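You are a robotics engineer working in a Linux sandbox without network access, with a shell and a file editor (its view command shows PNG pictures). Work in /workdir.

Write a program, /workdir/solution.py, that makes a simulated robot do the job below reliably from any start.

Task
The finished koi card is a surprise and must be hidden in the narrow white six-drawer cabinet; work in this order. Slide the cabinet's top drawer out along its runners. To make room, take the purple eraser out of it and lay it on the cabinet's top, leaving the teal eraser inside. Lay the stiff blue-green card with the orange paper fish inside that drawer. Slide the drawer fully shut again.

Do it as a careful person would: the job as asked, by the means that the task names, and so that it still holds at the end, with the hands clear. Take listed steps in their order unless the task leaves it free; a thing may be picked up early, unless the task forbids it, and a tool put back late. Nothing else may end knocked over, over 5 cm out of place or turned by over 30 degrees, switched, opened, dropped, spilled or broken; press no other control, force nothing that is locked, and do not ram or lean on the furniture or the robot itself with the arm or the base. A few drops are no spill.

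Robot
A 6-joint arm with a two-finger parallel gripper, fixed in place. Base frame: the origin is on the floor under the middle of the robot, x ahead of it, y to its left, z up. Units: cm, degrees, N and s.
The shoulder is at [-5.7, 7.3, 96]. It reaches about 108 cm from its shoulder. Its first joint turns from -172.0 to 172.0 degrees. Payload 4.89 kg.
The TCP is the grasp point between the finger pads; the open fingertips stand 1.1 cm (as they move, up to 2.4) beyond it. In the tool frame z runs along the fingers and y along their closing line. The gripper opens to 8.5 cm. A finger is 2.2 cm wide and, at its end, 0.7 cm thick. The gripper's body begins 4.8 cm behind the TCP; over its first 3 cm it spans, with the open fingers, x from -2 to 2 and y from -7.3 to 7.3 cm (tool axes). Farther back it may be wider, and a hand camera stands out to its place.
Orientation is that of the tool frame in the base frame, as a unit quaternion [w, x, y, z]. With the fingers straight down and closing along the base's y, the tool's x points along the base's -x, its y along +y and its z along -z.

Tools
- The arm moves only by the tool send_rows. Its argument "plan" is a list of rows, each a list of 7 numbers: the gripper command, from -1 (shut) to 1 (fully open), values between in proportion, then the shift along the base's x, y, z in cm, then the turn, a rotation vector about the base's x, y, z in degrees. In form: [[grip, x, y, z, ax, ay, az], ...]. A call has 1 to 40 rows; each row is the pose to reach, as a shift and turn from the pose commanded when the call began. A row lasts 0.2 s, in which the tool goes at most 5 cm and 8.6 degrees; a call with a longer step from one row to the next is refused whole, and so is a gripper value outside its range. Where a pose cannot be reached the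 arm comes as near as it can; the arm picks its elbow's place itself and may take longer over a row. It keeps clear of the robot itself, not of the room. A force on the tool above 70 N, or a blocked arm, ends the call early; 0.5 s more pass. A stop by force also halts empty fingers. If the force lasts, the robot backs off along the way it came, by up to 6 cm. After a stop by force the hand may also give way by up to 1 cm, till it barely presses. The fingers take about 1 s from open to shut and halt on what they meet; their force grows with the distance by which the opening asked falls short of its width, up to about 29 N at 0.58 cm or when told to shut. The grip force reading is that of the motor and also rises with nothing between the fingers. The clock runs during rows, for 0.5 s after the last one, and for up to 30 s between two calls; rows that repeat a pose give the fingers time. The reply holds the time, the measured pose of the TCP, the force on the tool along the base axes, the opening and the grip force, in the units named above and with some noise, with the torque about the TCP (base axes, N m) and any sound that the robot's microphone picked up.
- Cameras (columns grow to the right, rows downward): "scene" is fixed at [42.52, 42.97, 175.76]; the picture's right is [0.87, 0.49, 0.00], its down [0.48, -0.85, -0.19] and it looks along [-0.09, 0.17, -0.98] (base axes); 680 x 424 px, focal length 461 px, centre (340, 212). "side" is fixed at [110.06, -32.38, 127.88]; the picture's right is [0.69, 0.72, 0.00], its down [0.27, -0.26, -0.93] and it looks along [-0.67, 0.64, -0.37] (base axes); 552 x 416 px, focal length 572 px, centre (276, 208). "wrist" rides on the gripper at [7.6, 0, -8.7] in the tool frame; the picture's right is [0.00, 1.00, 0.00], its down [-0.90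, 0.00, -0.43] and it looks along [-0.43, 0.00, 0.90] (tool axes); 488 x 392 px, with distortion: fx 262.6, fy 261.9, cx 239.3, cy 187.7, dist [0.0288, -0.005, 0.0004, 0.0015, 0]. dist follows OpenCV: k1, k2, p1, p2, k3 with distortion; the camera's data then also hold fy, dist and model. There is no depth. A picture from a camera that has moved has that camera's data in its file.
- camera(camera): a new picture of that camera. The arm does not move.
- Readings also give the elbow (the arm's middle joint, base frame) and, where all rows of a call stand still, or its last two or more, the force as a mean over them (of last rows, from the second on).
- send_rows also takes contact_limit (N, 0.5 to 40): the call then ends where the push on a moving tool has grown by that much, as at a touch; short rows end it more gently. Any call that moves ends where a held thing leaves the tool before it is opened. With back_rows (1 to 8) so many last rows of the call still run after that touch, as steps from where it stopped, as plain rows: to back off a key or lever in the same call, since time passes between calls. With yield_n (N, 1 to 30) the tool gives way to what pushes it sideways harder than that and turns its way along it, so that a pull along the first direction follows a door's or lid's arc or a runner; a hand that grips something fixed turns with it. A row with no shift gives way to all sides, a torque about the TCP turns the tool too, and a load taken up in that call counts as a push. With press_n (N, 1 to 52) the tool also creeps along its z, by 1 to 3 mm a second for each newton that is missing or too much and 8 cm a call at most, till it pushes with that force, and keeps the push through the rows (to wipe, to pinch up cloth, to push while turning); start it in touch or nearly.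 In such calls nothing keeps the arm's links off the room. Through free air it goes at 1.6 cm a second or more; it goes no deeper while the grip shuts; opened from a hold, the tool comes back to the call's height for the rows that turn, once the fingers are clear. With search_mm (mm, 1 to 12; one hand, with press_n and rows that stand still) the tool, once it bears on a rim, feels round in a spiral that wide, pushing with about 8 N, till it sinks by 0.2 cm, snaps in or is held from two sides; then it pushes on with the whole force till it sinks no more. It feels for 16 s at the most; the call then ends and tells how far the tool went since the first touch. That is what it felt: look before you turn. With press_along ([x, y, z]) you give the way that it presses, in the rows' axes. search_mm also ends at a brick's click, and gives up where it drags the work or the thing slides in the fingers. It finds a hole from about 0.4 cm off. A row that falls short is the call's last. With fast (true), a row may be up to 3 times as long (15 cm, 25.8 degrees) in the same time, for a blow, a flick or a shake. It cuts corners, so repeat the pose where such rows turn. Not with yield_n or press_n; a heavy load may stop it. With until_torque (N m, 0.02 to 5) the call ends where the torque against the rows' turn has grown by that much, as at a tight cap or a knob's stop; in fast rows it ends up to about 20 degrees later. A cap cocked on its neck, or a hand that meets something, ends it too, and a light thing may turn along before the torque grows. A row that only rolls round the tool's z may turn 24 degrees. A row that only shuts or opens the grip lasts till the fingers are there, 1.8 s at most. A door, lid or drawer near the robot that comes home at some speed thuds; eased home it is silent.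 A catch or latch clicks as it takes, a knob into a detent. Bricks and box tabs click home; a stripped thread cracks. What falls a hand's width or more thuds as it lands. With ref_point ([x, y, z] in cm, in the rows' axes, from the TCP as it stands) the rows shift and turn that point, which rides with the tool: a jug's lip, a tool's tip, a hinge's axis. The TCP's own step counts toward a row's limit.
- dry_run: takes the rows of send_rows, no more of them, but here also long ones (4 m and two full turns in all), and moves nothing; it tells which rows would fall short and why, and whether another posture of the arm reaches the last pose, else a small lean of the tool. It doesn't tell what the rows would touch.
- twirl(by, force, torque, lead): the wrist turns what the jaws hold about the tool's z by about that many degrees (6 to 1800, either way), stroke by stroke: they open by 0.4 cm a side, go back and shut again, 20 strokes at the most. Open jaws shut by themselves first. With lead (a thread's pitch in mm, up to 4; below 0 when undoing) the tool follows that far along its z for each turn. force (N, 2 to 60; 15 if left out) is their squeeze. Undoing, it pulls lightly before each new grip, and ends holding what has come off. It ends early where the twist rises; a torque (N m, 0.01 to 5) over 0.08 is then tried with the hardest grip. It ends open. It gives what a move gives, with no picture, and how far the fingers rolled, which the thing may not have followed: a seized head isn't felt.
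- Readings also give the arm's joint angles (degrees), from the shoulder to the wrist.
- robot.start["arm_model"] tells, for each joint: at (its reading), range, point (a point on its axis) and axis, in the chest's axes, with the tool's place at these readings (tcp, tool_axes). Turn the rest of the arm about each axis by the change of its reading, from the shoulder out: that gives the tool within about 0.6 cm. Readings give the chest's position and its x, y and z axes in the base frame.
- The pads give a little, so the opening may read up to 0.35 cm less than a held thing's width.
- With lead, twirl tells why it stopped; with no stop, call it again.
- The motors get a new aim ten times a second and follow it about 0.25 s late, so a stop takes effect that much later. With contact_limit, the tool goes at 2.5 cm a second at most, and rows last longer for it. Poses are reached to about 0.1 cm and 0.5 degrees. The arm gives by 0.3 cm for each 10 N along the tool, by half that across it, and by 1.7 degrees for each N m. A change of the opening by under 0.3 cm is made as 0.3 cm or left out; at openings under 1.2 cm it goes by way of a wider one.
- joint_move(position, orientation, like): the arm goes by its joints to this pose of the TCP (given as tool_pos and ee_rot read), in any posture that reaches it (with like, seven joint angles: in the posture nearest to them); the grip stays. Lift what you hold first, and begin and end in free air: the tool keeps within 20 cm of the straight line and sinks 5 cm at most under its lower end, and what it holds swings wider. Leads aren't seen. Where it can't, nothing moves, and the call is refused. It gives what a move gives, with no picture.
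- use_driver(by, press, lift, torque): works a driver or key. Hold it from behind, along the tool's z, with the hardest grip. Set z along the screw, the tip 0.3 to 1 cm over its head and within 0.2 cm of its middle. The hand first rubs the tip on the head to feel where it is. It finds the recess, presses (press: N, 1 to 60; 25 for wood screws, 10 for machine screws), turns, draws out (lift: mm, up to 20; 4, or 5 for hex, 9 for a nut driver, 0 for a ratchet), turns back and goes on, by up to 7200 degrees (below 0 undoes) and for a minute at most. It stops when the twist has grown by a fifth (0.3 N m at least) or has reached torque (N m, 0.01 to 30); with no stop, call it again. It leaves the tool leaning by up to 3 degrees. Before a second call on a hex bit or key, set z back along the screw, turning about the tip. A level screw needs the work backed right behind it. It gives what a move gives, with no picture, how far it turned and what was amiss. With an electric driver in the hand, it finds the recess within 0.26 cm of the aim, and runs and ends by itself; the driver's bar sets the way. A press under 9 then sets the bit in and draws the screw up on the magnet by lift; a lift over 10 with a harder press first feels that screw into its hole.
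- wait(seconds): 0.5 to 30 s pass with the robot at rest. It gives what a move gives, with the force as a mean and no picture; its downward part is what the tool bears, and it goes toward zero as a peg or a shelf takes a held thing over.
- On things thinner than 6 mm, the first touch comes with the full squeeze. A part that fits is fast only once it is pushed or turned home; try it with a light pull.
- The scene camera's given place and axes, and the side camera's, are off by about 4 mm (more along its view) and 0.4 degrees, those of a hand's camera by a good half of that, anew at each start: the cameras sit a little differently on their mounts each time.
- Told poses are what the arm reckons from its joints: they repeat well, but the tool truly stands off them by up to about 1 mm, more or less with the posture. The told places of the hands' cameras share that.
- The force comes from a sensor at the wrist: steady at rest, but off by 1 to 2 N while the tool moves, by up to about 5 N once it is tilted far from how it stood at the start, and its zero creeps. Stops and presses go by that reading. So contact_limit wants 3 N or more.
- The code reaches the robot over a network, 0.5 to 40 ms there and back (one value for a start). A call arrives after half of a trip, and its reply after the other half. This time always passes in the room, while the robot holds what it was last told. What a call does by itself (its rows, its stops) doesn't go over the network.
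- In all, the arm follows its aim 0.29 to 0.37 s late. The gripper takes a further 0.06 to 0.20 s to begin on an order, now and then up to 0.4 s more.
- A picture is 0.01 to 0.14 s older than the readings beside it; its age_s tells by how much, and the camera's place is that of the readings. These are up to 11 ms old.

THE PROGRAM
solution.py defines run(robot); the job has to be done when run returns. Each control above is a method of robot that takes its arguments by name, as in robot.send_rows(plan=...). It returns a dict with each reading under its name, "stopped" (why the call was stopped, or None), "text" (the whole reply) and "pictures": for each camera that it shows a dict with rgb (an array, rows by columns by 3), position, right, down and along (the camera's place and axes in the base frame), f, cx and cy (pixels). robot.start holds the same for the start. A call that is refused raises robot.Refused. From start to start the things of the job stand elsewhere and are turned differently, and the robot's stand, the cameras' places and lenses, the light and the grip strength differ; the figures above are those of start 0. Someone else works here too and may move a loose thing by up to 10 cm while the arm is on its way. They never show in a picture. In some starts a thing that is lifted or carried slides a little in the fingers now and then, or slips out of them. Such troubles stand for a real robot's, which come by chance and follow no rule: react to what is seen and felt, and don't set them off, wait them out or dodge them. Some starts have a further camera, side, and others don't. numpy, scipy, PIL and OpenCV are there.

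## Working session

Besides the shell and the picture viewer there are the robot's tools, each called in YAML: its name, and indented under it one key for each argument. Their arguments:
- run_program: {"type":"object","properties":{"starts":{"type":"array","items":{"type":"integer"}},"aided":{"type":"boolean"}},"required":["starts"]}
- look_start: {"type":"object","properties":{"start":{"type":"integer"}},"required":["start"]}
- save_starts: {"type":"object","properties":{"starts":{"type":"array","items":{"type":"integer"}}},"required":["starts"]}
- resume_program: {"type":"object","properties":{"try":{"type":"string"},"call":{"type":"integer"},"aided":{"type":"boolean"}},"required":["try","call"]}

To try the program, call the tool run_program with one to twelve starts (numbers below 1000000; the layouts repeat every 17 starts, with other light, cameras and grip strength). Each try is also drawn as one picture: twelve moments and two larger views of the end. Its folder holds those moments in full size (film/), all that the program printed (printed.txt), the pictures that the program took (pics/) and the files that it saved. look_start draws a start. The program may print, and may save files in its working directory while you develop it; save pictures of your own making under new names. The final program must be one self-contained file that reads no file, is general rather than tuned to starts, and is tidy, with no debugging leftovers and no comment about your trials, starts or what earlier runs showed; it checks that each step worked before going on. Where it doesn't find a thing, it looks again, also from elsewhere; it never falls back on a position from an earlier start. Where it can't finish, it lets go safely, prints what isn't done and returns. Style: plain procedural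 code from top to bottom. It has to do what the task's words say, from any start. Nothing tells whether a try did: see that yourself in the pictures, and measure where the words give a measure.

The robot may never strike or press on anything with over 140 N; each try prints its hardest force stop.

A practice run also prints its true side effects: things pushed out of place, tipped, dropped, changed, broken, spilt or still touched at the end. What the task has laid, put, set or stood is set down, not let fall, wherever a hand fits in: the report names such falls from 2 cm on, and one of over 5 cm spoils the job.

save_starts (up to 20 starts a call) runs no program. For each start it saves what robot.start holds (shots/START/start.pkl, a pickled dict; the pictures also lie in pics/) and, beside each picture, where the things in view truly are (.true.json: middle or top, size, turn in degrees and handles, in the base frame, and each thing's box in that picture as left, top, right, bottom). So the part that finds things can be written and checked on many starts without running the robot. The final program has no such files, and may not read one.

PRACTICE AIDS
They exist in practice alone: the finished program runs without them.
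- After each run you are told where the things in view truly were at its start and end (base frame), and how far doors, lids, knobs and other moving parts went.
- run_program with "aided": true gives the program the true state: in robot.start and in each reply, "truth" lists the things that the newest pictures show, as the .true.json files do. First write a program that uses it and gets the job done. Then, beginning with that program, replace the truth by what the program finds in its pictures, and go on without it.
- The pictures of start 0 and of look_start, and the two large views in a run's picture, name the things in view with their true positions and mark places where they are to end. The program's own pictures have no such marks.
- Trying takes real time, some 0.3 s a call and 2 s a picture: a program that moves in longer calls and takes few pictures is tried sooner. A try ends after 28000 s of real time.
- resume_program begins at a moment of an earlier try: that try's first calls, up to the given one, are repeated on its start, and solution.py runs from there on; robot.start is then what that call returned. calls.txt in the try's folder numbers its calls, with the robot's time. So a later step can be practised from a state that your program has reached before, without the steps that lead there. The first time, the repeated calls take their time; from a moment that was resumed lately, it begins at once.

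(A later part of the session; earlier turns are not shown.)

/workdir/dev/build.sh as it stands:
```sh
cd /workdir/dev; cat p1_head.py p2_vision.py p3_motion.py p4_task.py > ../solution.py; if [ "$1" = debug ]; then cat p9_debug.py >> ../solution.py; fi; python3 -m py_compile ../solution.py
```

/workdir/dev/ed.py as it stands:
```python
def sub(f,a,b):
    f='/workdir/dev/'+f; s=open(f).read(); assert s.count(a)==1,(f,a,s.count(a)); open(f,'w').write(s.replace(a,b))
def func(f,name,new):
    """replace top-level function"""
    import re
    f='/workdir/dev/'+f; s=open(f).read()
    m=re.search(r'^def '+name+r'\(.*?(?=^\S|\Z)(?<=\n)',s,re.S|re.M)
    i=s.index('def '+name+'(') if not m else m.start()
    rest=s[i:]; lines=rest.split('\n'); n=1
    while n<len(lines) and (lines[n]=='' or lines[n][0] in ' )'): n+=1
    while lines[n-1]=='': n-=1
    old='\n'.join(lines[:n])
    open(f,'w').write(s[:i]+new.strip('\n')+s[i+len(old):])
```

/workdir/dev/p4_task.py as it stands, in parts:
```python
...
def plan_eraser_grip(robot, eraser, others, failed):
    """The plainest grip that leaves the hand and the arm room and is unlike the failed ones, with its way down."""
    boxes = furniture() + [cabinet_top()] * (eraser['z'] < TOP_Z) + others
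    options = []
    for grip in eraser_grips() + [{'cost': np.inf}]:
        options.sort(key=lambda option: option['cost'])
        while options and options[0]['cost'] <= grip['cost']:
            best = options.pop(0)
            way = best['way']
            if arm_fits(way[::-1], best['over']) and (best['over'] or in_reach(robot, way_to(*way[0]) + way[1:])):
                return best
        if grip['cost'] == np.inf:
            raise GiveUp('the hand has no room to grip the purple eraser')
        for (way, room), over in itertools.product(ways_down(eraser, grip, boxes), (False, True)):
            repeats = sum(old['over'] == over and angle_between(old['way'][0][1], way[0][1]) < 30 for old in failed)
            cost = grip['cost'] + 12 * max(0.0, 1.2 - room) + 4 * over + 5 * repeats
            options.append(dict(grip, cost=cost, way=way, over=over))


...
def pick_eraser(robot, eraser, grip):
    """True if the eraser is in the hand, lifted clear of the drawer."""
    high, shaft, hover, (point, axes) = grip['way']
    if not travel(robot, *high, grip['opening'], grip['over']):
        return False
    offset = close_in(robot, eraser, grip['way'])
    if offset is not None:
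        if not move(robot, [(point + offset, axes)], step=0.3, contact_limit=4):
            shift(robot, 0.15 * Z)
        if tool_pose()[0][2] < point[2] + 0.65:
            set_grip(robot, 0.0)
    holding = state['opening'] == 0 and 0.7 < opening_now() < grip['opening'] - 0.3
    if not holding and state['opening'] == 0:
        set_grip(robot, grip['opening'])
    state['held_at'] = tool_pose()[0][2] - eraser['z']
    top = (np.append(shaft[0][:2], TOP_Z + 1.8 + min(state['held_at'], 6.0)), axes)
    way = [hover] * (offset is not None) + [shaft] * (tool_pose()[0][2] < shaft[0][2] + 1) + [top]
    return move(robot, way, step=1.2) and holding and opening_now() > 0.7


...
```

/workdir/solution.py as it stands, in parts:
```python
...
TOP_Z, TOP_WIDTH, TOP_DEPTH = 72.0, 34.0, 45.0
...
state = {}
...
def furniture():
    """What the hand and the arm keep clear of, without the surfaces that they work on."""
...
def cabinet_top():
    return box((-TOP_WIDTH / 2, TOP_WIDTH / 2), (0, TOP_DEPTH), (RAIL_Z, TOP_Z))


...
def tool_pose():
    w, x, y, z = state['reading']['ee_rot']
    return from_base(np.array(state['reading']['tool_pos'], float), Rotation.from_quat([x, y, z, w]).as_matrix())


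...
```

run_program:
  starts: [108,125,23,40,112,114,115,116,117,118]
  aided: true

```text
start 108: the program crashed; ended at 71 s after 23 calls; force stops 0; side effects: none; picture: runs/015_start108/film.png
truly, at the start (base frame, cm): top paper cabinet drawer middle [81.3, 36.0, 62.6], slid to 0.0 (shut 0.0, open 36.5); paper cabinet top top [87.7, 42.5, 72.0], turned -45.0 degrees; koi slider card middle [79.5, 29.4, 72.2], turned -106.0 degrees; stamp platform middle [91.2, -11.3, 79.1], turned -45.0 degrees; stamp platform lid middle [99.6, -2.9, 89.4], turned to 105.0 degrees (shut -1.0, open 105.0)
truly, at the end (base frame, cm): top paper cabinet drawer middle [55.6, 10.4, 62.6], slid to 36.22 (shut 0.0, open 36.5); eraser middle [69.5, 30.3, 60.5], turned 171.0 degrees; paper cabinet top top [87.7, 42.5, 72.0], turned -45.0 degrees; koi slider card middle [79.5, 29.4, 72.2], turned -106.0 degrees; top paper cabinet drawer inside top [61.5, 16.3, 59.9], turned -45.0 degrees; paper koi middle [81.1, 33.2, 72.5], slid to 0.0 (shut 0.0, open 8.6); eraser middle [78.4, 23.3, 60.5], turned -70.0 degrees; second paper cabinet drawer middle [81.3, 36.0, 51.3], slid to 0.0 (shut 0.0, open 36.5); third paper cabinet drawer middle [81.3, 36.0, 40.0], slid to 0.0 (shut 0.0, open 36.5); tape roll middle [90.9, 54.8, 74.3], turned -45.0 degrees; tape roll middle [95.4, 50.2, 74.3], turned -45.0 degrees; tape stand middle [95.4, 50.2, 74.7], turned -45.0 degrees; tape roll middle [86.4, 59.3, 74.3], turned -45.0 degrees; tape roll middle [100.0, 45.7, 74.3], turned -45.0 degrees; plywood square middle [105.4, 14.9, 78.2], turned -42.0 degrees; tape roll middle [104.5, 41.2, 74.3], turned -45.0 degrees
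truly, parts that move: top paper cabinet drawer slides from 0 (shut) to 365 (open) mm: 0 at the start, 0 to 362.2 on the way, 362.2 at the end; stamp platform lid turns from -1 (shut) to 105 (open) degrees: 105 at the start, 105 to 105 on the way, 105 at the end; paper koi slides from 0 (shut) to 86 (open) mm: 0 at the start, 0 to 0 on the way, 0 at the end; second paper cabinet drawer slides from 0 (shut) to 365 (open) mm: 0 at the start, 0 to 0 on the way, 0 at the end; third paper cabinet drawer slides from 0 (shut) to 365 (open) mm: 0 at the start, 0 to 0 on the way, 0 at the end; fourth paper cabinet drawer slides from 0 (shut) to 365 (open) mm: 0 at the start, 0 to 0 on the way, 0 at the end
Traceback (most recent call last):
  File "solution.py", line 1276, in run
    _run(_Log(robot))
    ~~~~^^^^^^^^^^^^^
  File "solution.py", line 1230, in run
    step(robot)
    ~~~~^^^^^^^
  File "solution.py", line 953, in take_out_eraser
    if pick_eraser(robot, eraser, grip):
       ~~~~~~~~~~~^^^^^^^^^^^^^^^^^^^^^
  File "solution.py", line 871, in pick_eraser
    offset = close_in(robot, eraser, grip['way'])
  File "solution.py", line 856, in close_in
    for pose in [shaft] * (np.linalg.norm(shaft[0] - hover[0]) > 0.5) + [hover]:
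                ~~~~~~~~^~~~~~~~~~~~~~~~~~~~~~~~~~~~~~~~~~~~~~~~~~~~~
TypeError: can't multiply sequence by non-int of type 'numpy.bool'

start 125: the program crashed; ended at 70 s after 23 calls; force stops 0; side effects: none; picture: runs/015_start125/film.png
truly, at the start (base frame, cm): top paper cabinet drawer middle [81.3, 36.0, 62.6], slid to 0.0 (shut 0.0, open 36.5); paper cabinet top top [87.7, 42.5, 72.0], turned -45.0 degrees; koi slider card middle [79.5, 29.4, 72.2], turned -106.0 degrees; paper koi middle [81.1, 33.2, 72.5], slid to 0.0 (shut 0.0, open 8.6); stamp platform middle [91.2, -11.3, 79.1], turned -45.0 degrees
truly, at the end (base frame, cm): top paper cabinet drawer middle [55.7, 10.5, 62.6], slid to 36.15 (shut 0.0, open 36.5); eraser middle [69.5, 30.4, 60.5], turned 171.0 degrees; paper cabinet top top [87.7, 42.5, 72.0], turned -45.0 degrees; koi slider card middle [79.5, 29.4, 72.2], turned -106.0 degrees; top paper cabinet drawer inside top [61.5, 16.3, 59.9], turned -45.0 degrees; paper koi middle [81.1, 33.2, 72.5], slid to 0.0 (shut 0.0, open 8.6); eraser middle [78.4, 23.3, 60.5], turned -70.0 degrees; second paper cabinet drawer middle [81.3, 36.0, 51.3], slid to 0.0 (shut 0.0, open 36.5); third paper cabinet drawer middle [81.3, 36.0, 40.0], slid to 0.0 (shut 0.0, open 36.5); tape roll middle [90.9, 54.8, 74.3], turned -45.0 degrees; tape roll middle [95.4, 50.2, 74.3], turned -45.0 degrees; tape stand middle [95.4, 50.2, 74.7], turned -45.0 degrees; tape roll middle [86.4, 59.3, 74.3], turned -45.0 degrees; tape roll middle [100.0, 45.7, 74.3], turned -45.0 degrees; plywood square middle [105.4, 14.9, 78.2], turned -42.0 degrees; tape roll middle [104.5, 41.2, 74.3], turned -45.0 degrees
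truly, parts that move: top paper cabinet drawer slides from 0 (shut) to 365 (open) mm: 0 at the start, 0 to 361.5 on the way, 361.5 at the end; paper koi slides from 0 (shut) to 86 (open) mm: 0 at the start, 0 to 0 on the way, 0 at the end; stamp platform lid turns from -1 (shut) to 105 (open) degrees: 105 at the start, 105 to 105 on the way, 105 at the end; second paper cabinet drawer slides from 0 (shut) to 365 (open) mm: 0 at the start, 0 to 0 on the way, 0 at the end; third paper cabinet drawer slides from 0 (shut) to 365 (open) mm: 0 at the start, 0 to 0 on the way, 0 at the end; fourth paper cabinet drawer slides from 0 (shut) to 365 (open) mm: 0 at the start, 0 to 0 on the way, 0 at the end
Traceback (most recent call last):
  File "solution.py", line 1276, in run
    _run(_Log(robot))
    ~~~~^^^^^^^^^^^^^
  File "solution.py", line 1230, in run
    step(robot)
    ~~~~^^^^^^^
  File "solution.py", line 953, in take_out_eraser
    if pick_eraser(robot, eraser, grip):
       ~~~~~~~~~~~^^^^^^^^^^^^^^^^^^^^^
  File "solution.py", line 871, in pick_eraser
    offset = close_in(robot, eraser, grip['way'])
  File "solution.py", line 856, in close_in
    for pose in [shaft] * (np.linalg.norm(shaft[0] - hover[0]) > 0.5) + [hover]:
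                ~~~~~~~~^~~~~~~~~~~~~~~~~~~~~~~~~~~~~~~~~~~~~~~~~~~~~
TypeError: can't multiply sequence by non-int of type 'numpy.bool'

start 23: the program crashed; ended at 72 s after 23 calls; force stops 0; side effects: none; picture: runs/015_start23/film.png
truly, at the start (base frame, cm): top paper cabinet drawer middle [81.3, 36.0, 62.6], slid to 0.0 (shut 0.0, open 36.5); paper cabinet top top [87.8, 42.5, 72.0], turned -45.0 degrees; koi slider card middle [79.5, 29.3, 72.2], turned -107.0 degrees
truly, at the end (base frame, cm): top paper cabinet drawer middle [55.7, 10.4, 62.6], slid to 36.22 (shut 0.0, open 36.5); eraser middle [69.5, 30.3, 60.5], turned 171.0 degrees; paper cabinet top top [87.8, 42.5, 72.0], turned -45.0 degrees; koi slider card middle [79.5, 29.3, 72.2], turned -107.0 degrees; top paper cabinet drawer inside top [61.5, 16.2, 59.9], turned -45.0 degrees; paper koi middle [81.1, 33.2, 72.5], slid to 0.0 (shut 0.0, open 8.6); eraser middle [78.4, 23.2, 60.5], turned -70.0 degrees; second paper cabinet drawer middle [81.3, 36.0, 51.3], slid to 0.0 (shut 0.0, open 36.5); third paper cabinet drawer middle [81.3, 36.0, 40.0], slid to 0.0 (shut 0.0, open 36.5); tape roll middle [90.9, 54.7, 74.3], turned -45.0 degrees; tape roll middle [95.5, 50.2, 74.3], turned -45.0 degrees; tape stand middle [95.5, 50.2, 74.7], turned -45.0 degrees; tape roll middle [86.4, 59.3, 74.3], turned -45.0 degrees; tape roll middle [100.0, 45.7, 74.3], turned -45.0 degrees; plywood square middle [105.4, 14.8, 78.2], turned -42.0 degrees; tape roll middle [104.5, 41.2, 74.3], turned -45.0 degrees
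truly, parts that move: top paper cabinet drawer slides from 0 (shut) to 365 (open) mm: 0 at the start, 0 to 362.2 on the way, 362.2 at the end; paper koi slides from 0 (shut) to 86 (open) mm: 0 at the start, 0 to 0 on the way, 0 at the end; stamp platform lid turns from -1 (shut) to 105 (open) degrees: 105 at the start, 105 to 105 on the way, 105 at the end; second paper cabinet drawer slides from 0 (shut) to 365 (open) mm: 0 at the start, 0 to 0 on the way, 0 at the end; third paper cabinet drawer slides from 0 (shut) to 365 (open) mm: 0 at the start, 0 to 0 on the way, 0 at the end; fourth paper cabinet drawer slides from 0 (shut) to 365 (open) mm: 0 at the start, 0 to 0 on the way, 0 at the end
Traceback (most recent call last):
  File "solution.py", line 1276, in run
    _run(_Log(robot))
    ~~~~^^^^^^^^^^^^^
  File "solution.py", line 1230, in run
    step(robot)
    ~~~~^^^^^^^
  File "solution.py", line 953, in take_out_eraser
    if pick_eraser(robot, eraser, grip):
       ~~~~~~~~~~~^^^^^^^^^^^^^^^^^^^^^
  File "solution.py", line 871, in pick_eraser
    offset = close_in(robot, eraser, grip['way'])
  File "solution.py", line 856, in close_in
    for pose in [shaft] * (np.linalg.norm(shaft[0] - hover[0]) > 0.5) + [hover]:
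                ~~~~~~~~^~~~~~~~~~~~~~~~~~~~~~~~~~~~~~~~~~~~~~~~~~~~~
TypeError: can't multiply sequence by non-int of type 'numpy.bool'

start 40: the program crashed; ended at 67 s after 23 calls; force stops 0; side effects: none; picture: runs/015_start40/film.png
truly, at the start (base frame, cm): top paper cabinet drawer middle [81.3, 36.0, 62.6], slid to 0.0 (shut 0.0, open 36.5); paper cabinet top top [87.8, 42.5, 72.0], turned -45.0 degrees; koi slider card middle [79.5, 29.3, 72.2], turned -107.0 degrees
truly, at the end (base frame, cm): top paper cabinet drawer middle [55.5, 10.3, 62.6], slid to 36.42 (shut 0.0, open 36.5); eraser middle [69.4, 30.2, 60.5], turned 171.0 degrees; paper cabinet top top [87.8, 42.5, 72.0], turned -45.0 degrees; koi slider card middle [79.5, 29.3, 72.2], turned -107.0 degrees; top paper cabinet drawer inside top [61.4, 16.1, 59.9], turned -45.0 degrees; paper koi middle [81.1, 33.2, 72.5], slid to 0.0 (shut 0.0, open 8.6); eraser middle [78.3, 23.1, 60.5], turned -70.0 degrees; second paper cabinet drawer middle [81.3, 36.0, 51.3], slid to 0.0 (shut 0.0, open 36.5); third paper cabinet drawer middle [81.3, 36.0, 40.0], slid to 0.0 (shut 0.0, open 36.5); tape roll middle [90.9, 54.7, 74.3], turned -45.0 degrees; tape roll middle [95.5, 50.2, 74.3], turned -45.0 degrees; tape stand middle [95.5, 50.2, 74.7], turned -45.0 degrees; tape roll middle [86.4, 59.3, 74.3], turned -45.0 degrees; tape roll middle [100.0, 45.7, 74.3], turned -45.0 degrees; plywood square middle [105.4, 14.8, 78.2], turned -42.0 degrees; tape roll middle [104.5, 41.2, 74.3], turned -45.0 degrees
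truly, parts that move: top paper cabinet drawer slides from 0 (shut) to 365 (open) mm: 0 at the start, 0 to 364.2 on the way, 364.2 at the end; paper koi slides from 0 (shut) to 86 (open) mm: 0 at the start, 0 to 0 on the way, 0 at the end; stamp platform lid turns from -1 (shut) to 105 (open) degrees: 105 at the start, 105 to 105 on the way, 105 at the end; second paper cabinet drawer slides from 0 (shut) to 365 (open) mm: 0 at the start, 0 to 0 on the way, 0 at the end; third paper cabinet drawer slides from 0 (shut) to 365 (open) mm: 0 at the start, 0 to 0 on the way, 0 at the end; fourth paper cabinet drawer slides from 0 (shut) to 365 (open) mm: 0 at the start, 0 to 0 on the way, 0 at the end
Traceback (most recent call last):
  File "solution.py", line 1276, in run
    _run(_Log(robot))
    ~~~~^^^^^^^^^^^^^
  File "solution.py", line 1230, in run
    step(robot)
    ~~~~^^^^^^^
  File "solution.py", line 953, in take_out_eraser
    if pick_eraser(robot, eraser, grip):
       ~~~~~~~~~~~^^^^^^^^^^^^^^^^^^^^^
  File "solution.py", line 871, in pick_eraser
    offset = close_in(robot, eraser, grip['way'])
  File "solution.py", line 856, in close_in
    for pose in [shaft] * (np.linalg.norm(shaft[0] - hover[0]) > 0.5) + [hover]:
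                ~~~~~~~~^~~~~~~~~~~~~~~~~~~~~~~~~~~~~~~~~~~~~~~~~~~~~
TypeError: can't multiply sequence by non-int of type 'numpy.bool'

start 112: the program crashed; ended at 61 s after 22 calls; force stops 0; side effects: none; picture: runs/015_start112/film.png
truly, at the start (base frame, cm): top paper cabinet drawer middle [32.0, 87.9, 62.6], slid to 0.0 (shut 0.0, open 36.5); paper cabinet top top [32.0, 97.1, 72.0], turned 0.0 degrees; koi slider card middle [31.9, 91.9, 72.2], turned -154.0 degrees
truly, at the end (base frame, cm): top paper cabinet drawer middle [32.0, 51.6, 62.6], slid to 36.3 (shut 0.0, open 36.5); eraser middle [37.8, 54.6, 60.5], turned 101.0 degrees; paper cabinet top top [32.0, 97.1, 72.0], turned 0.0 degrees; koi slider card middle [31.9, 91.9, 72.2], turned -154.0 degrees; top paper cabinet drawer inside top [32.0, 59.9, 59.9], turned 0.0 degrees; eraser middle [34.7, 70.7, 60.5], turned -25.0 degrees; stamp platform middle [72.5, 61.5, 79.1], turned 0.0 degrees; paper koi middle [35.7, 93.4, 72.5], slid to 0.0 (shut 0.0, open 8.6); second paper cabinet drawer middle [32.0, 87.9, 51.3], slid to 0.0 (shut 0.0, open 36.5); stamp platform lid middle [72.5, 73.4, 89.4], turned to 105.0 degrees (shut -1.0, open 105.0); plywood square middle [64.0, 90.0, 78.2], turned 3.0 degrees
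truly, parts that move: top paper cabinet drawer slides from 0 (shut) to 365 (open) mm: 0 at the start, 0 to 363 on the way, 363 at the end; paper koi slides from 0 (shut) to 86 (open) mm: 0 at the start, 0 to 0 on the way, 0 at the end; stamp platform lid turns from -1 (shut) to 105 (open) degrees: 105 at the start, 105 to 105 on the way, 105 at the end; second paper cabinet drawer slides from 0 (shut) to 365 (open) mm: 0 at the start, 0 to 0 on the way, 0 at the end; third paper cabinet drawer slides from 0 (shut) to 365 (open) mm: 0 at the start, 0 to 0 on the way, 0 at the end; fourth paper cabinet drawer slides from 0 (shut) to 365 (open) mm: 0 at the start, 0 to 0 on the way, 0 at the end
Traceback (most recent call last):
  File "solution.py", line 1276, in run
    _run(_Log(robot))
    ~~~~^^^^^^^^^^^^^
  File "solution.py", line 1230, in run
    step(robot)
    ~~~~^^^^^^^
  File "solution.py", line 953, in take_out_eraser
    if pick_eraser(robot, eraser, grip):
       ~~~~~~~~~~~^^^^^^^^^^^^^^^^^^^^^
  File "solution.py", line 871, in pick_eraser
    offset = close_in(robot, eraser, grip['way'])
  File "solution.py", line 856, in close_in
    for pose in [shaft] * (np.linalg.norm(shaft[0] - hover[0]) > 0.5) + [hover]:
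                ~~~~~~~~^~~~~~~~~~~~~~~~~~~~~~~~~~~~~~~~~~~~~~~~~~~~~
TypeError: can't multiply sequence by non-int of type 'numpy.bool'

start 114: the program crashed; ended at 63 s after 24 calls; force stops 0; side effects: none; picture: runs/015_start114/film.png
truly, at the start (base frame, cm): top paper cabinet drawer middle [27.0, 77.9, 62.6], slid to 0.0 (shut 0.0, open 36.5); paper cabinet top top [27.0, 87.1, 72.0], turned 0.0 degrees; koi slider card middle [22.1, 72.2, 72.2], turned -104.0 degrees; paper koi middle [23.4, 76.1, 72.5], slid to 0.0 (shut 0.0, open 8.6)
truly, at the end (base frame, cm): top paper cabinet drawer middle [27.0, 41.8, 62.6], slid to 36.09 (shut 0.0, open 36.5); eraser middle [35.3, 47.7, 60.5], turned -28.0 degrees; paper cabinet top top [27.0, 87.1, 72.0], turned 0.0 degrees; koi slider card middle [22.1, 72.2, 72.2], turned -104.0 degrees; top paper cabinet drawer inside top [27.0, 50.1, 59.9], turned 0.0 degrees; eraser middle [28.7, 60.9, 60.5], turned -25.0 degrees; paper koi middle [23.4, 76.1, 72.5], slid to 0.0 (shut 0.0, open 8.6); stamp platform middle [67.5, 51.5, 79.1], turned 0.0 degrees; second paper cabinet drawer middle [27.0, 77.9, 51.3], slid to 0.0 (shut 0.0, open 36.5); stamp platform lid middle [67.5, 63.4, 89.4], turned to 105.0 degrees (shut -1.0, open 105.0); plywood square middle [59.0, 80.0, 78.2], turned 3.0 degrees
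truly, parts that move: top paper cabinet drawer slides from 0 (shut) to 365 (open) mm: 0 at the start, 0 to 360.9 on the way, 360.9 at the end; paper koi slides from 0 (shut) to 86 (open) mm: 0 at the start, 0 to 0 on the way, 0 at the end; stamp platform lid turns from -1 (shut) to 105 (open) degrees: 105 at the start, 105 to 105 on the way, 105 at the end; second paper cabinet drawer slides from 0 (shut) to 365 (open) mm: 0 at the start, 0 to 0 on the way, 0 at the end; third paper cabinet drawer slides from 0 (shut) to 365 (open) mm: 0 at the start, 0 to 0 on the way, 0 at the end; fourth paper cabinet drawer slides from 0 (shut) to 365 (open) mm: 0 at the start, 0 to 0 on the way, 0 at the end
Traceback (most recent call last):
  File "solution.py", line 1276, in run
    _run(_Log(robot))
    ~~~~^^^^^^^^^^^^^
  File "solution.py", line 1230, in run
    step(robot)
    ~~~~^^^^^^^
  File "solution.py", line 953, in take_out_eraser
    if pick_eraser(robot, eraser, grip):
       ~~~~~~~~~~~^^^^^^^^^^^^^^^^^^^^^
  File "solution.py", line 871, in pick_eraser
    offset = close_in(robot, eraser, grip['way'])
  File "solution.py", line 856, in close_in
    for pose in [shaft] * (np.linalg.norm(shaft[0] - hover[0]) > 0.5) + [hover]:
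                ~~~~~~~~^~~~~~~~~~~~~~~~~~~~~~~~~~~~~~~~~~~~~~~~~~~~~
TypeError: can't multiply sequence by non-int of type 'numpy.bool'

start 115: the program crashed; ended at 64 s after 22 calls; force stops 0; side effects: none; picture: runs/015_start115/film.png
truly, at the start (base frame, cm): top paper cabinet drawer middle [32.0, 82.9, 62.6], slid to 0.0 (shut 0.0, open 36.5); paper cabinet top top [32.0, 92.1, 72.0], turned 0.0 degrees; koi slider card middle [30.7, 76.0, 72.2], turned -67.0 degrees; stamp platform middle [72.5, 56.5, 79.1], turned 0.0 degrees
truly, at the end (base frame, cm): top paper cabinet drawer middle [32.0, 46.6, 62.6], slid to 36.31 (shut 0.0, open 36.5); eraser middle [33.9, 45.2, 60.5], turned 16.0 degrees; paper cabinet top top [32.0, 92.1, 72.0], turned 0.0 degrees; koi slider card middle [30.7, 76.0, 72.2], turned -67.0 degrees; top paper cabinet drawer inside top [32.0, 54.9, 59.9], turned 0.0 degrees; eraser middle [32.8, 65.7, 60.5], turned -25.0 degrees; paper koi middle [29.4, 79.9, 72.5], slid to 0.0 (shut 0.0, open 8.6); stamp platform middle [72.5, 56.5, 79.1], turned 0.0 degrees; second paper cabinet drawer middle [32.0, 82.9, 51.3], slid to 0.0 (shut 0.0, open 36.5)
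truly, parts that move: top paper cabinet drawer slides from 0 (shut) to 365 (open) mm: 0 at the start, 0 to 363.1 on the way, 363.1 at the end; paper koi slides from 0 (shut) to 86 (open) mm: 0 at the start, 0 to 0 on the way, 0 at the end; stamp platform lid turns from -1 (shut) to 105 (open) degrees: 105 at the start, 105 to 105 on the way, 105 at the end; second paper cabinet drawer slides from 0 (shut) to 365 (open) mm: 0 at the start, 0 to 0 on the way, 0 at the end; third paper cabinet drawer slides from 0 (shut) to 365 (open) mm: 0 at the start, 0 to 0 on the way, 0 at the end; fourth paper cabinet drawer slides from 0 (shut) to 365 (open) mm: 0 at the start, 0 to 0 on the way, 0 at the end
Traceback (most recent call last):
  File "solution.py", line 1276, in run
    _run(_Log(robot))
    ~~~~^^^^^^^^^^^^^
  File "solution.py", line 1230, in run
    step(robot)
    ~~~~^^^^^^^
  File "solution.py", line 953, in take_out_eraser
    if pick_eraser(robot, eraser, grip):
       ~~~~~~~~~~~^^^^^^^^^^^^^^^^^^^^^
  File "solution.py", line 871, in pick_eraser
    offset = close_in(robot, eraser, grip['way'])
  File "solution.py", line 856, in close_in
    for pose in [shaft] * (np.linalg.norm(shaft[0] - hover[0]) > 0.5) + [hover]:
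                ~~~~~~~~^~~~~~~~~~~~~~~~~~~~~~~~~~~~~~~~~~~~~~~~~~~~~
TypeError: can't multiply sequence by non-int of type 'numpy.bool'

start 116: the program crashed; ended at 64 s after 22 calls; force stops 0; side effects: none; picture: runs/015_start116/film.png
truly, at the start (base frame, cm): top paper cabinet drawer middle [37.0, 82.9, 62.6], slid to 0.0 (shut 0.0, open 36.5); paper cabinet top top [37.0, 92.1, 72.0], turned 0.0 degrees; koi slider card middle [40.8, 81.5, 72.2], turned 67.0 degrees
truly, at the end (base frame, cm): top paper cabinet drawer middle [37.0, 46.7, 62.6], slid to 36.23 (shut 0.0, open 36.5); eraser middle [29.8, 47.7, 60.5], turned 165.0 degrees; paper cabinet top top [37.0, 92.1, 72.0], turned 0.0 degrees; koi slider card middle [40.8, 81.5, 72.2], turned 67.0 degrees; top paper cabinet drawer inside top [37.0, 55.0, 59.9], turned 0.0 degrees; eraser middle [38.6, 65.8, 60.5], turned -25.0 degrees; paper koi middle [38.9, 77.9, 72.5], slid to 0.0 (shut 0.0, open 8.6); second paper cabinet drawer middle [37.0, 82.9, 51.3], slid to 0.0 (shut 0.0, open 36.5)
truly, parts that move: top paper cabinet drawer slides from 0 (shut) to 365 (open) mm: 0 at the start, 0 to 362.3 on the way, 362.3 at the end; paper koi slides from 0 (shut) to 86 (open) mm: 0 at the start, 0 to 0 on the way, 0 at the end; stamp platform lid turns from -1 (shut) to 105 (open) degrees: 105 at the start, 105 to 105 on the way, 105 at the end; second paper cabinet drawer slides from 0 (shut) to 365 (open) mm: 0 at the start, 0 to 0 on the way, 0 at the end; third paper cabinet drawer slides from 0 (shut) to 365 (open) mm: 0 at the start, 0 to 0 on the way, 0 at the end; fourth paper cabinet drawer slides from 0 (shut) to 365 (open) mm: 0 at the start, 0 to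 0 on the way, 0 at the end
Traceback (most recent call last):
  File "solution.py", line 1276, in run
    _run(_Log(robot))
    ~~~~^^^^^^^^^^^^^
  File "solution.py", line 1230, in run
    step(robot)
    ~~~~^^^^^^^
  File "solution.py", line 953, in take_out_eraser
    if pick_eraser(robot, eraser, grip):
       ~~~~~~~~~~~^^^^^^^^^^^^^^^^^^^^^
  File "solution.py", line 871, in pick_eraser
    offset = close_in(robot, eraser, grip['way'])
  File "solution.py", line 856, in close_in
    for pose in [shaft] * (np.linalg.norm(shaft[0] - hover[0]) > 0.5) + [hover]:
                ~~~~~~~~^~~~~~~~~~~~~~~~~~~~~~~~~~~~~~~~~~~~~~~~~~~~~
TypeError: can't multiply sequence by non-int of type 'numpy.bool'

start 117: the program crashed; ended at 64 s after 22 calls; force stops 0; side effects: none; picture: runs/015_start117/film.png
truly, at the start (base frame, cm): top paper cabinet drawer middle [32.0, 87.9, 62.6], slid to 0.0 (shut 0.0, open 36.5); paper cabinet top top [32.0, 97.1, 72.0], turned 0.0 degrees; koi slider card middle [32.4, 89.0, 72.2], turned 10.0 degrees
truly, at the end (base frame, cm): top paper cabinet drawer middle [32.0, 51.8, 62.6], slid to 36.13 (shut 0.0, open 36.5); eraser middle [33.0, 61.8, 60.5], turned -49.0 degrees; paper cabinet top top [32.0, 97.1, 72.0], turned 0.0 degrees; koi slider card middle [32.4, 89.0, 72.2], turned 10.0 degrees; top paper cabinet drawer inside top [32.0, 60.1, 59.9], turned 0.0 degrees; eraser middle [39.0, 74.1, 60.5], turned -25.0 degrees; paper koi middle [28.3, 88.6, 72.5], slid to 0.0 (shut 0.0, open 8.6); second paper cabinet drawer middle [32.0, 87.9, 51.3], slid to 0.0 (shut 0.0, open 36.5); stamp platform middle [72.5, 61.5, 79.1], turned 0.0 degrees; plywood square middle [64.0, 90.0, 78.2], turned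 3.0 degrees; third paper cabinet drawer middle [32.0, 87.9, 40.0], slid to 0.0 (shut 0.0, open 36.5); stamp platform lid middle [72.5, 73.4, 89.4], turned to 105.0 degrees (shut -1.0, open 105.0)
truly, parts that move: top paper cabinet drawer slides from 0 (shut) to 365 (open) mm: 0 at the start, 0 to 361.3 on the way, 361.3 at the end; paper koi slides from 0 (shut) to 86 (open) mm: 0 at the start, 0 to 0 on the way, 0 at the end; stamp platform lid turns from -1 (shut) to 105 (open) degrees: 105 at the start, 105 to 105 on the way, 105 at the end; second paper cabinet drawer slides from 0 (shut) to 365 (open) mm: 0 at the start, 0 to 0 on the way, 0 at the end; third paper cabinet drawer slides from 0 (shut) to 365 (open) mm: 0 at the start, 0 to 0 on the way, 0 at the end; fourth paper cabinet drawer slides from 0 (shut) to 365 (open) mm: 0 at the start, 0 to 0 on the way, 0 at the end
Traceback (most recent call last):
  File "solution.py", line 1276, in run
    _run(_Log(robot))
    ~~~~^^^^^^^^^^^^^
  File "solution.py", line 1230, in run
    step(robot)
    ~~~~^^^^^^^
  File "solution.py", line 953, in take_out_eraser
    if pick_eraser(robot, eraser, grip):
       ~~~~~~~~~~~^^^^^^^^^^^^^^^^^^^^^
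  File "solution.py", line 871, in pick_eraser
    offset = close_in(robot, eraser, grip['way'])
  File "solution.py", line 856, in close_in
    for pose in [shaft] * (np.linalg.norm(shaft[0] - hover[0]) > 0.5) + [hover]:
                ~~~~~~~~^~~~~~~~~~~~~~~~~~~~~~~~~~~~~~~~~~~~~~~~~~~~~
TypeError: can't multiply sequence by non-int of type 'numpy.bool'

start 118: the program crashed; ended at 62 s after 22 calls; force stops 0; side effects: none; picture: runs/015_start118/film.png
truly, at the start (base frame, cm): top paper cabinet drawer middle [32.0, 77.9, 62.6], slid to 0.0 (shut 0.0, open 36.5); paper cabinet top top [32.0, 87.1, 72.0], turned 0.0 degrees; koi slider card middle [42.8, 70.7, 72.2], turned 0.0 degrees; paper koi middle [38.7, 71.0, 72.5], slid to 0.0 (shut 0.0, open 8.6)
truly, at the end (base frame, cm): top paper cabinet drawer middle [32.0, 41.7, 62.6], slid to 36.23 (shut 0.0, open 36.5); eraser middle [27.9, 48.3, 60.5], turned 144.0 degrees; paper cabinet top top [32.0, 87.1, 72.0], turned 0.0 degrees; koi slider card middle [42.8, 70.7, 72.2], turned 0.0 degrees; top paper cabinet drawer inside top [32.0, 50.0, 59.9], turned 0.0 degrees; eraser middle [39.0, 56.3, 60.5], turned -26.0 degrees; paper koi middle [38.7, 71.0, 72.5], slid to 0.0 (shut 0.0, open 8.6); second paper cabinet drawer middle [32.0, 77.9, 51.3], slid to 0.0 (shut 0.0, open 36.5); stamp platform middle [72.5, 51.5, 79.1], turned 0.0 degrees
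truly, parts that move: top paper cabinet drawer slides from 0 (shut) to 365 (open) mm: 0 at the start, 0 to 362.3 on the way, 362.3 at the end; paper koi slides from 0 (shut) to 86 (open) mm: 0 at the start, 0 to 0 on the way, 0 at the end; stamp platform lid turns from -1 (shut) to 105 (open) degrees: 105 at the start, 105 to 105 on the way, 105 at the end; second paper cabinet drawer slides from 0 (shut) to 365 (open) mm: 0 at the start, 0 to 0 on the way, 0 at the end; third paper cabinet drawer slides from 0 (shut) to 365 (open) mm: 0 at the start, 0 to 0 on the way, 0 at the end; fourth paper cabinet drawer slides from 0 (shut) to 365 (open) mm: 0 at the start, 0 to 0 on the way, 0 at the end
Traceback (most recent call last):
  File "solution.py", line 1276, in run
    _run(_Log(robot))
    ~~~~^^^^^^^^^^^^^
  File "solution.py", line 1230, in run
    step(robot)
    ~~~~^^^^^^^
  File "solution.py", line 953, in take_out_eraser
    if pick_eraser(robot, eraser, grip):
       ~~~~~~~~~~~^^^^^^^^^^^^^^^^^^^^^
  File "solution.py", line 871, in pick_eraser
    offset = close_in(robot, eraser, grip['way'])
  File "solution.py", line 856, in close_in
    for pose in [shaft] * (np.linalg.norm(shaft[0] - hover[0]) > 0.5) + [hover]:
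                ~~~~~~~~^~~~~~~~~~~~~~~~~~~~~~~~~~~~~~~~~~~~~~~~~~~~~
TypeError: can't multiply sequence by non-int of type 'numpy.bool'
```

```bash
cd /workdir/dev && python3 - <<'E'
import sys; sys.path.insert(0,'/workdir/dev')
from ed import *
sub('p4_task.py',"""    for pose in [shaft] * (np.linalg.norm(shaft[0] - hover[0]) > 0.5) + [hover]:""","""    for pose in [shaft, hover] if np.linalg.norm(shaft[0] - hover[0]) > 0.5 else [hover]:""")
sub('p4_task.py',"""    way = [hover] * (offset is not None) + [shaft] * (tool_pose()[0][2] < shaft[0][2] + 1) + [top]
""","""    way = [hover, shaft, top] if offset is not None else [shaft, top] if state['held_at'] < 6 else [top]
""")
sub('p4_task.py',"""    boxes = furniture() + [cabinet_top()] * (eraser['z'] < TOP_Z) + others
""","""    boxes = furniture() + others + ([cabinet_top()] if eraser['z'] < TOP_Z else [])
""")
E
bash build.sh debug; python3 -m pyflakes ../solution.py 2>&1 | head
```

```text
python3.13: No module named pyflakes
```

run_program:
  starts: [108,112]
  aided: true

```text
start 108: the program ran to its end; ended at 400 s after 133 calls; force stops 0; side effects: none; picture: runs/016_start108/film.png
truly, at the start (base frame, cm): top paper cabinet drawer middle [81.3, 36.0, 62.6], slid to 0.0 (shut 0.0, open 36.5); paper cabinet top top [87.7, 42.5, 72.0], turned -45.0 degrees; koi slider card middle [79.5, 29.4, 72.2], turned -106.0 degrees; stamp platform middle [91.2, -11.3, 79.1], turned -45.0 degrees; stamp platform lid middle [99.6, -2.9, 89.4], turned to 105.0 degrees (shut -1.0, open 105.0)
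truly, at the end (base frame, cm): top paper cabinet drawer middle [81.3, 36.0, 62.6], slid to -0.0 (shut 0.0, open 36.5); eraser middle [81.1, 43.2, 72.6], turned -138.0 degrees; paper cabinet top top [87.7, 42.5, 72.0], turned -45.0 degrees; koi slider card middle [85.2, 31.1, 60.1], turned -135.0 degrees; tape roll middle [95.4, 50.2, 74.3], turned -45.0 degrees; plywood square middle [105.4, 14.9, 78.2], turned -42.0 degrees; tape roll middle [90.9, 54.8, 74.3], turned -45.0 degrees; tape roll middle [100.0, 45.7, 74.3], turned -45.0 degrees; stamp platform lid middle [99.6, -2.9, 89.4], turned to 105.0 degrees (shut -1.0, open 105.0); tape stand middle [95.4, 50.2, 74.7], turned -45.0 degrees; paper koi middle [88.4, 33.7, 60.4], slid to 0.01 (shut 0.0, open 8.6); tape roll middle [86.4, 59.3, 74.3], turned -45.0 degrees; tape roll middle [104.5, 41.2, 74.3], turned -45.0 degrees; marker cap middle [115.0, 30.0, 91.2], turned -45.0 degrees; marker middle [113.8, 25.3, 85.8], turned -45.0 degrees
truly, parts that move: top paper cabinet drawer slides from 0 (shut) to 365 (open) mm: 0 at the start, 0 to 362.5 on the way, -0 at the end; stamp platform lid turns from -1 (shut) to 105 (open) degrees: 105 at the start, 105 to 105 on the way, 105 at the end; paper koi slides from 0 (shut) to 86 (open) mm: 0 at the start, 0 to 0.1 on the way, 0.1 at the end; second paper cabinet drawer slides from 0 (shut) to 365 (open) mm: 0 at the start, 0 to 0 on the way, 0 at the end; third paper cabinet drawer slides from 0 (shut) to 365 (open) mm: 0 at the start, 0 to 0 on the way, 0 at the end; fourth paper cabinet drawer slides from 0 (shut) to 365 (open) mm: 0 at the start, 0 to 0 on the way, 0 at the end
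Done: the purple eraser lies on the cabinet and the card is shut in the top drawer.

start 112: the program ran to its end; ended at 251 s after 89 calls; force stops 0; side effects: none; picture: runs/016_start112/film.png
truly, at the start (base frame, cm): top paper cabinet drawer middle [32.0, 87.9, 62.6], slid to 0.0 (shut 0.0, open 36.5); paper cabinet top top [32.0, 97.1, 72.0], turned 0.0 degrees; koi slider card middle [31.9, 91.9, 72.2], turned -154.0 degrees
truly, at the end (base frame, cm): top paper cabinet drawer middle [32.0, 87.9, 62.6], slid to 0.0 (shut 0.0, open 36.5); eraser middle [20.9, 82.4, 72.6], turned 101.0 degrees; paper cabinet top top [32.0, 97.1, 72.0], turned 0.0 degrees; koi slider card middle [38.0, 87.2, 60.1], turned 90.0 degrees; paper koi middle [37.6, 83.1, 60.4], slid to 0.0 (shut 0.0, open 8.6); plywood square middle [64.0, 90.0, 78.2], turned 3.0 degrees; tape roll middle [32.0, 108.0, 74.3], turned 0.0 degrees; tape roll middle [25.6, 108.0, 74.3], turned 0.0 degrees; stamp platform lid middle [72.5, 73.4, 89.4], turned to 105.0 degrees (shut -1.0, open 105.0); tape roll middle [38.4, 108.0, 74.3], turned 0.0 degrees; tape stand middle [32.0, 108.0, 74.7], turned 0.0 degrees; marker cap middle [62.6, 103.3, 91.2], turned 0.0 degrees; tape roll middle [19.2, 108.0, 74.3], turned 0.0 degrees; tape roll middle [44.8, 108.0, 74.3], turned 0.0 degrees; marker cap middle [60.2, 107.5, 91.2], turned 0.0 degrees; marker middle [62.6, 103.3, 85.8], turned 0.0 degrees
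truly, parts that move: top paper cabinet drawer slides from 0 (shut) to 365 (open) mm: 0 at the start, 0 to 364.1 on the way, 0 at the end; paper koi slides from 0 (shut) to 86 (open) mm: 0 at the start, 0 to 0 on the way, 0 at the end; stamp platform lid turns from -1 (shut) to 105 (open) degrees: 105 at the start, 105 to 105 on the way, 105 at the end; second paper cabinet drawer slides from 0 (shut) to 365 (open) mm: 0 at the start, 0 to 0 on the way, 0 at the end; third paper cabinet drawer slides from 0 (shut) to 365 (open) mm: 0 at the start, 0 to 0 on the way, 0 at the end; fourth paper cabinet drawer slides from 0 (shut) to 365 (open) mm: 0 at the start, 0 to 0 on the way, 0 at the end
Done: the purple eraser lies on the cabinet and the card is shut in the top drawer.
```

```bash
cd /workdir && sed -n '18,125p' runs/016_start108/log.txt | grep -v "send travel\|dry_" | cut -c1-190
```

```text
 19 came look_in_drawer<seek_eraser<take_out_eraser era(-4.0,1.1,60.5,-144,t0) koi(3.7,7.5,72.2,-61,t0) era(7.2,2.4,60.5,-25,t0)
 23 send close_in<pick_eraser<take_out_eraser t71 p(-3.9,-6.74,73.97) F(1,-1,-0.7) w8.48 g0
 24 send close_in<pick_eraser<take_out_eraser t76 p(-3.9,-6.73,64.65) F(0,-1,-1.0) w8.48 g0
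 25 came close_in<pick_eraser<take_out_eraser era(-4.0,1.1,60.5,-144,t0) koi(3.7,7.5,72.2,-61,t0) era(7.2,2.4,60.5,-25,t0)
 26 send close_in<pick_eraser<take_out_eraser t79 p(-3.8,-0.55,64.57) F(0,-1,-0.8) w8.48 g0
 27 came close_in<pick_eraser<take_out_eraser koi(3.7,7.5,72.2,-61,t0)
 28 send pick_eraser<take_out_eraser t81 p(-3.8,0.51,62.73) F(-0,-1,-0.8) w8.48 g0
 29 send set_grip<pick_eraser<take_out_eraser t84 p(-3.7,0.39,63.08) F(1,-5,6.5) w3.0 g24
 30 send pick_eraser<take_out_eraser t85 p(-4.0,-1.68,64.23) F(0,0,-1.1) w0.0 g19 STOP 4: the held thing left the tool
 33 came look_in_drawer<seek_eraser<take_out_eraser era(-2.9,2.8,60.5,-108,t0) koi(3.7,7.5,72.2,-61,t0) era(7.2,3.4,60.5,-25,t0)
 36 send swing_wrist<travel<pick_eraser<take_out_eras t108 p(0.1,-14.01,98.00) F(0,-1,-0.6) w8.52 g0
 37 join swing_wrist<travel<pick_eraser<take_out_eras t110 p(-16.6,-12.08,105.93) F(1,1,-1.8) w8.52 g0
 38 join swing_wrist<travel<pick_eraser<take_out_eras t113 p(-0.1,-14.07,98.00) F(1,-1,-1.5) w8.52 g0
 41 send close_in<pick_eraser<take_out_eraser t127 p(-3.2,-8.68,73.98) F(1,-1,-1.6) w4.64 g0
 42 send close_in<pick_eraser<take_out_eraser t131 p(-3.4,-8.68,64.74) F(1,-1,-2.0) w4.64 g0
 43 came close_in<pick_eraser<take_out_eraser era(-2.9,2.8,60.5,-108,t0) koi(3.7,7.5,72.2,-61,t0) era(7.2,3.4,60.5,-25,t0)
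 44 send close_in<pick_eraser<take_out_eraser t135 p(-3.2,-1.41,64.71) F(1,-1,-2.0) w4.64 g0
 45 came close_in<pick_eraser<take_out_eraser era(-2.9,2.8,60.5,-108,t0) koi(3.7,7.5,72.2,-61,t0) era(7.2,3.4,60.5,-25,t0)
 46 send pick_eraser<take_out_eraser t138 p(-3.2,0.68,63.64) F(1,-0,-2.0) w4.64 g0 STOP 10: touch
 47 send shift<pick_eraser<take_out_eraser t139 p(-3.2,0.67,63.71) F(1,-1,-2.4) w4.64 g0
 48 send pick_eraser<take_out_eraser t144 p(-3.2,-8.64,77.61) F(1,-1,-2.2) w4.64 g0
 49 send swing_wrist<travel<look_in_drawer<seek_erase t150 p(-1.5,-11.56,91.65) F(1,-0,-2.2) w4.64 g0
 50 send swing_wrist<travel<look_in_drawer<seek_erase t155 p(-0.0,-14.04,97.98) F(1,-1,-2.3) w4.64 g0
 51 join swing_wrist<travel<look_in_drawer<seek_erase t158 p(-16.7,-12.11,105.91) F(1,1,-1.0) w4.64 g0
 52 join swing_wrist<travel<look_in_drawer<seek_erase t160 p(0.0,-13.99,97.99) F(-1,-1,-0.7) w4.64 g0
 54 came look_in_drawer<seek_eraser<take_out_eraser era(-2.9,2.8,60.5,-108,t0) koi(3.7,7.5,72.2,-61,t0) era(7.2,3.4,60.5,-25,t0)
 57 send swing_wrist<travel<pick_eraser<take_out_eras t179 p(0.0,-14.01,98.00) F(-0,-1,-0.5) w8.52 g0
 58 join swing_wrist<travel<pick_eraser<take_out_eras t182 p(-16.7,-12.06,105.92) F(1,1,-1.4) w8.52 g0
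 59 join swing_wrist<travel<pick_eraser<take_out_eras t184 p(-0.0,-14.03,97.99) F(1,-1,-1.5) w8.52 g0
 61 send close_in<pick_eraser<take_out_eraser t191 p(-3.5,-7.80,74.02) F(1,-1,-1.2) w4.64 g0
 62 send close_in<pick_eraser<take_out_eraser t196 p(-3.5,-7.61,64.33) F(1,-1,-1.4) w4.64 g0
 63 came close_in<pick_eraser<take_out_eraser era(-2.9,2.8,60.5,-108,t0) koi(3.7,7.5,72.2,-61,t0) era(7.2,3.4,60.5,-25,t0)
 64 send close_in<pick_eraser<take_out_eraser t200 p(-3.6,-0.98,64.21) F(1,-1,-1.7) w4.64 g0
 65 came close_in<pick_eraser<take_out_eraser era(-2.9,2.8,60.5,-108,t0) koi(3.7,7.5,72.2,-61,t0) era(7.2,3.4,60.5,-25,t0)
 66 send pick_eraser<take_out_eraser t202 p(-3.2,1.38,62.50) F(1,-1,-1.8) w4.64 g0
 67 send set_grip<pick_eraser<take_out_eraser t205 p(-3.2,1.38,62.53) F(1,-1,-0.6) w2.2 g27 era(-3.0,3.0,60.5,-93,t0)
 68 send pick_eraser<take_out_eraser t209 p(-3.5,-7.67,76.42) F(1,-1,-2.4) w2.2 g27 era(-3.4,-6.2,74.4,-93,t1)
 69 send lay_eraser<take_out_eraser t214 p(-5.1,16.84,76.40) F(1,-1,-1.7) w2.2 g27 era(-5.0,18.4,74.3,-93,t0)
 70 send lay_eraser<take_out_eraser t217 p(-5.0,16.95,74.65) F(1,-1,-0.9) w2.2 g27 STOP 12: touch era(-4.9,18.4,72.6,-93,t0)
 71 send set_grip<lay_eraser<take_out_eraser t219 p(-5.0,16.95,74.65) F(1,-1,-1.2) w4.6 g0
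 72 send shift<lay_eraser<take_out_eraser t220 p(-5.0,16.92,77.65) F(1,-1,-2.3) w4.6 g0
 73 send swing_wrist<travel<look_at_top<survey_top<ta t225 p(-0.0,-13.97,97.98) F(1,-0,-1.8) w4.6 g0
 74 join swing_wrist<travel<look_at_top<survey_top<ta t228 p(-16.7,-11.99,105.94) F(1,1,-1.0) w4.6 g0
 75 join swing_wrist<travel<look_at_top<survey_top<ta t230 p(0.0,-13.99,97.96) F(-0,-0,-0.3) w4.6 g0
 77 came look_at_top<survey_top<take_out_eraser era(-4.9,18.4,72.6,-93,t0) koi(3.7,7.5,72.2,-61,t0) era(7.2,3.4,60.5,-25,t0)
 79 came drag_card<slide_card<hide_card era(-4.9,18.4,72.6,-93,t0) koi(3.7,7.5,72.2,-61,t0)
 80 send set_grip<drag_card<slide_card<hide_card t241 p(4.5,5.77,79.64) F(0,-0,0.6) w3.6 g0
 81 send drag_card<slide_card<hide_card t243 p(4.6,5.69,75.90) F(-0,-0,0.4) w3.6 g0
 82 send drag_card<slide_card<hide_card t245 p(4.5,5.77,74.61) F(-0,-0,0.9) w3.6 g0 STOP 9: touch
 83 send drag_card<slide_card<hide_card t253 p(4.0,5.42,74.58) F(-2,-2,10.0) w3.72 g2 koi(1.8,5.6,72.2,-2,t0)
 84 send shift<drag_card<slide_card<hide_card t255 p(4.0,5.43,77.05) F(0,0,-0.3) w3.6 g0
 86 came look_at_top<survey_top<seek_card<hide_card era(-4.9,18.4,72.6,-93,t0) koi(1.8,5.6,72.2,-2,t0) era(7.2,3.4,60.5,-25,t0)
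 88 came drag_card<slide_card<hide_card era(-4.9,18.4,72.6,-93,t0) koi(1.8,5.6,72.2,-2,t0)
 89 send set_grip<drag_card<slide_card<hide_card t262 p(3.7,7.45,79.60) F(-0,0,0.7) w3.56 g0
 90 send drag_card<slide_card<hide_card t264 p(3.7,7.48,75.86) F(-0,-0,1.2) w3.56 g0
 91 send drag_card<slide_card<hide_card t266 p(3.8,7.41,74.62) F(0,0,1.3) w3.6 g0 STOP 9: touch
 92 send drag_card<slide_card<hide_card t269 p(3.7,3.58,74.58) F(0,4,9.0) w3.64 g2 koi(1.8,2.0,72.2,-1,t0)
 93 send shift<drag_card<slide_card<hide_card t270 p(3.7,3.38,77.05) F(0,-0,0.0) w3.6 g0
 95 came look_at_top<survey_top<seek_card<hide_card era(-4.9,18.4,72.6,-93,t0) koi(1.8,1.8,72.2,-1,t0)
 97 came look_in_drawer<hide_card era(-4.9,18.4,72.6,-93,t0) koi(1.8,1.8,72.2,-1,t0) era(7.2,3.4,60.5,-25,t0)
 98 send swing_wrist<travel<pinch_card<hide_card t281 p(0.0,-13.94,98.00) F(0,-1,-0.4) w8.48 g0
 99 join swing_wrist<travel<pinch_card<hide_card t284 p(-16.6,-12.03,106.01) F(0,1,-1.7) w8.48 g0
100 join swing_wrist<travel<pinch_card<hide_card t286 p(-0.0,-14.08,98.01) F(1,-0,-1.5) w8.48 g0
102 came pinch_card<hide_card era(-4.9,18.4,72.6,-93,t0) koi(1.8,1.8,72.2,-1,t0)
103 send pinch_card<hide_card t292 p(1.6,-7.57,75.04) F(0,-1,-2.3) w5.0 g0
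104 send pinch_card<hide_card t296 p(1.6,-3.15,73.75) F(1,-1,-2.4) w5.0 g0
105 send set_grip<pinch_card<hide_card t298 p(1.6,-3.15,73.75) F(2,-1,-2.3) w2.0 g0 koi(1.7,2.0,72.6,-1,t4)
106 send set_grip<pinch_card<hide_card t300 p(1.6,-3.15,73.74) F(2,-1,-2.3) w0.36 g23
107 send lay_card<hide_card t308 p(-2.8,-19.02,77.91) F(1,-1,-1.7) w0.36 g23 koi(-0.6,-16.2,73.9,-47,t50)
108 send lay_card<hide_card t313 p(-5.0,-22.32,78.43) F(1,-0,-1.0) w0.36 g22 koi(-1.2,-22.4,74.7,-90,t45)
109 send lay_card<hide_card t320 p(3.4,-22.28,68.87) F(0,-1,-0.5) w0.36 g23 koi(7.1,-22.4,65.1,-90,t45)
110 send lay_card<hide_card t323 p(3.2,-22.31,67.50) F(1,-0,0.1) w0.36 g23 STOP 12: touch koi(7.0,-22.4,63.8,-90,t44)
111 send set_grip<lay_card<hide_card t325 p(3.2,-22.31,67.50) F(1,-0,-0.8) w1.6 g0
112 send lay_card<hide_card t326 p(3.8,-22.33,66.96) F(1,-0,-1.0) w4.0 g0 koi(7.1,-22.4,62.8,-90,t31)
113 send lay_card<hide_card t331 p(-1.0,-22.27,63.68) F(1,-1,-0.2) w4.0 g0 koi(6.5,-22.4,60.1,-90,t0)
114 send shift<lay_card<hide_card t333 p(-1.1,-22.28,68.64) F(1,-0,-1.2) w4.0 g0
115 send swing_wrist<travel<look_at_top<survey_top<se t340 p(0.1,-14.05,98.07) F(1,-1,-2.3) w4.0 g0
116 join swing_wrist<travel<look_at_top<survey_top<se t343 p(-16.8,-12.03,105.92) F(1,1,-0.8) w4.0 g0
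117 join swing_wrist<travel<look_at_top<survey_top<se t345 p(0.0,-14.03,97.99) F(-1,-1,0.4) w4.0 g0
119 came look_at_top<survey_top<seek_card<hide_card era(-4.9,18.4,72.6,-93,t0) koi(6.5,-22.4,60.1,-90,t0) era(7.2,3.4,60.5,-25,t0)
121 came look_in_drawer<seek_card<hide_card era(-4.9,18.4,72.6,-93,t0) koi(6.5,-22.4,60.1,-90,t0) era(7.2,3.4,60.5,-25,t0)
123 send take_handle<shut_drawer t363 p(0.0,-40.70,67.42) F(-0,-0,-0.5) w3.24 g0
124 send take_handle<shut_drawer t366 p(-0.0,-39.64,65.20) F(0,-1,0.3) w3.24 g0
125 send set_grip<take_handle<shut_drawer t368 p(-0.0,-39.58,65.27) F(0,-1,3.6) w1.2 g26
```

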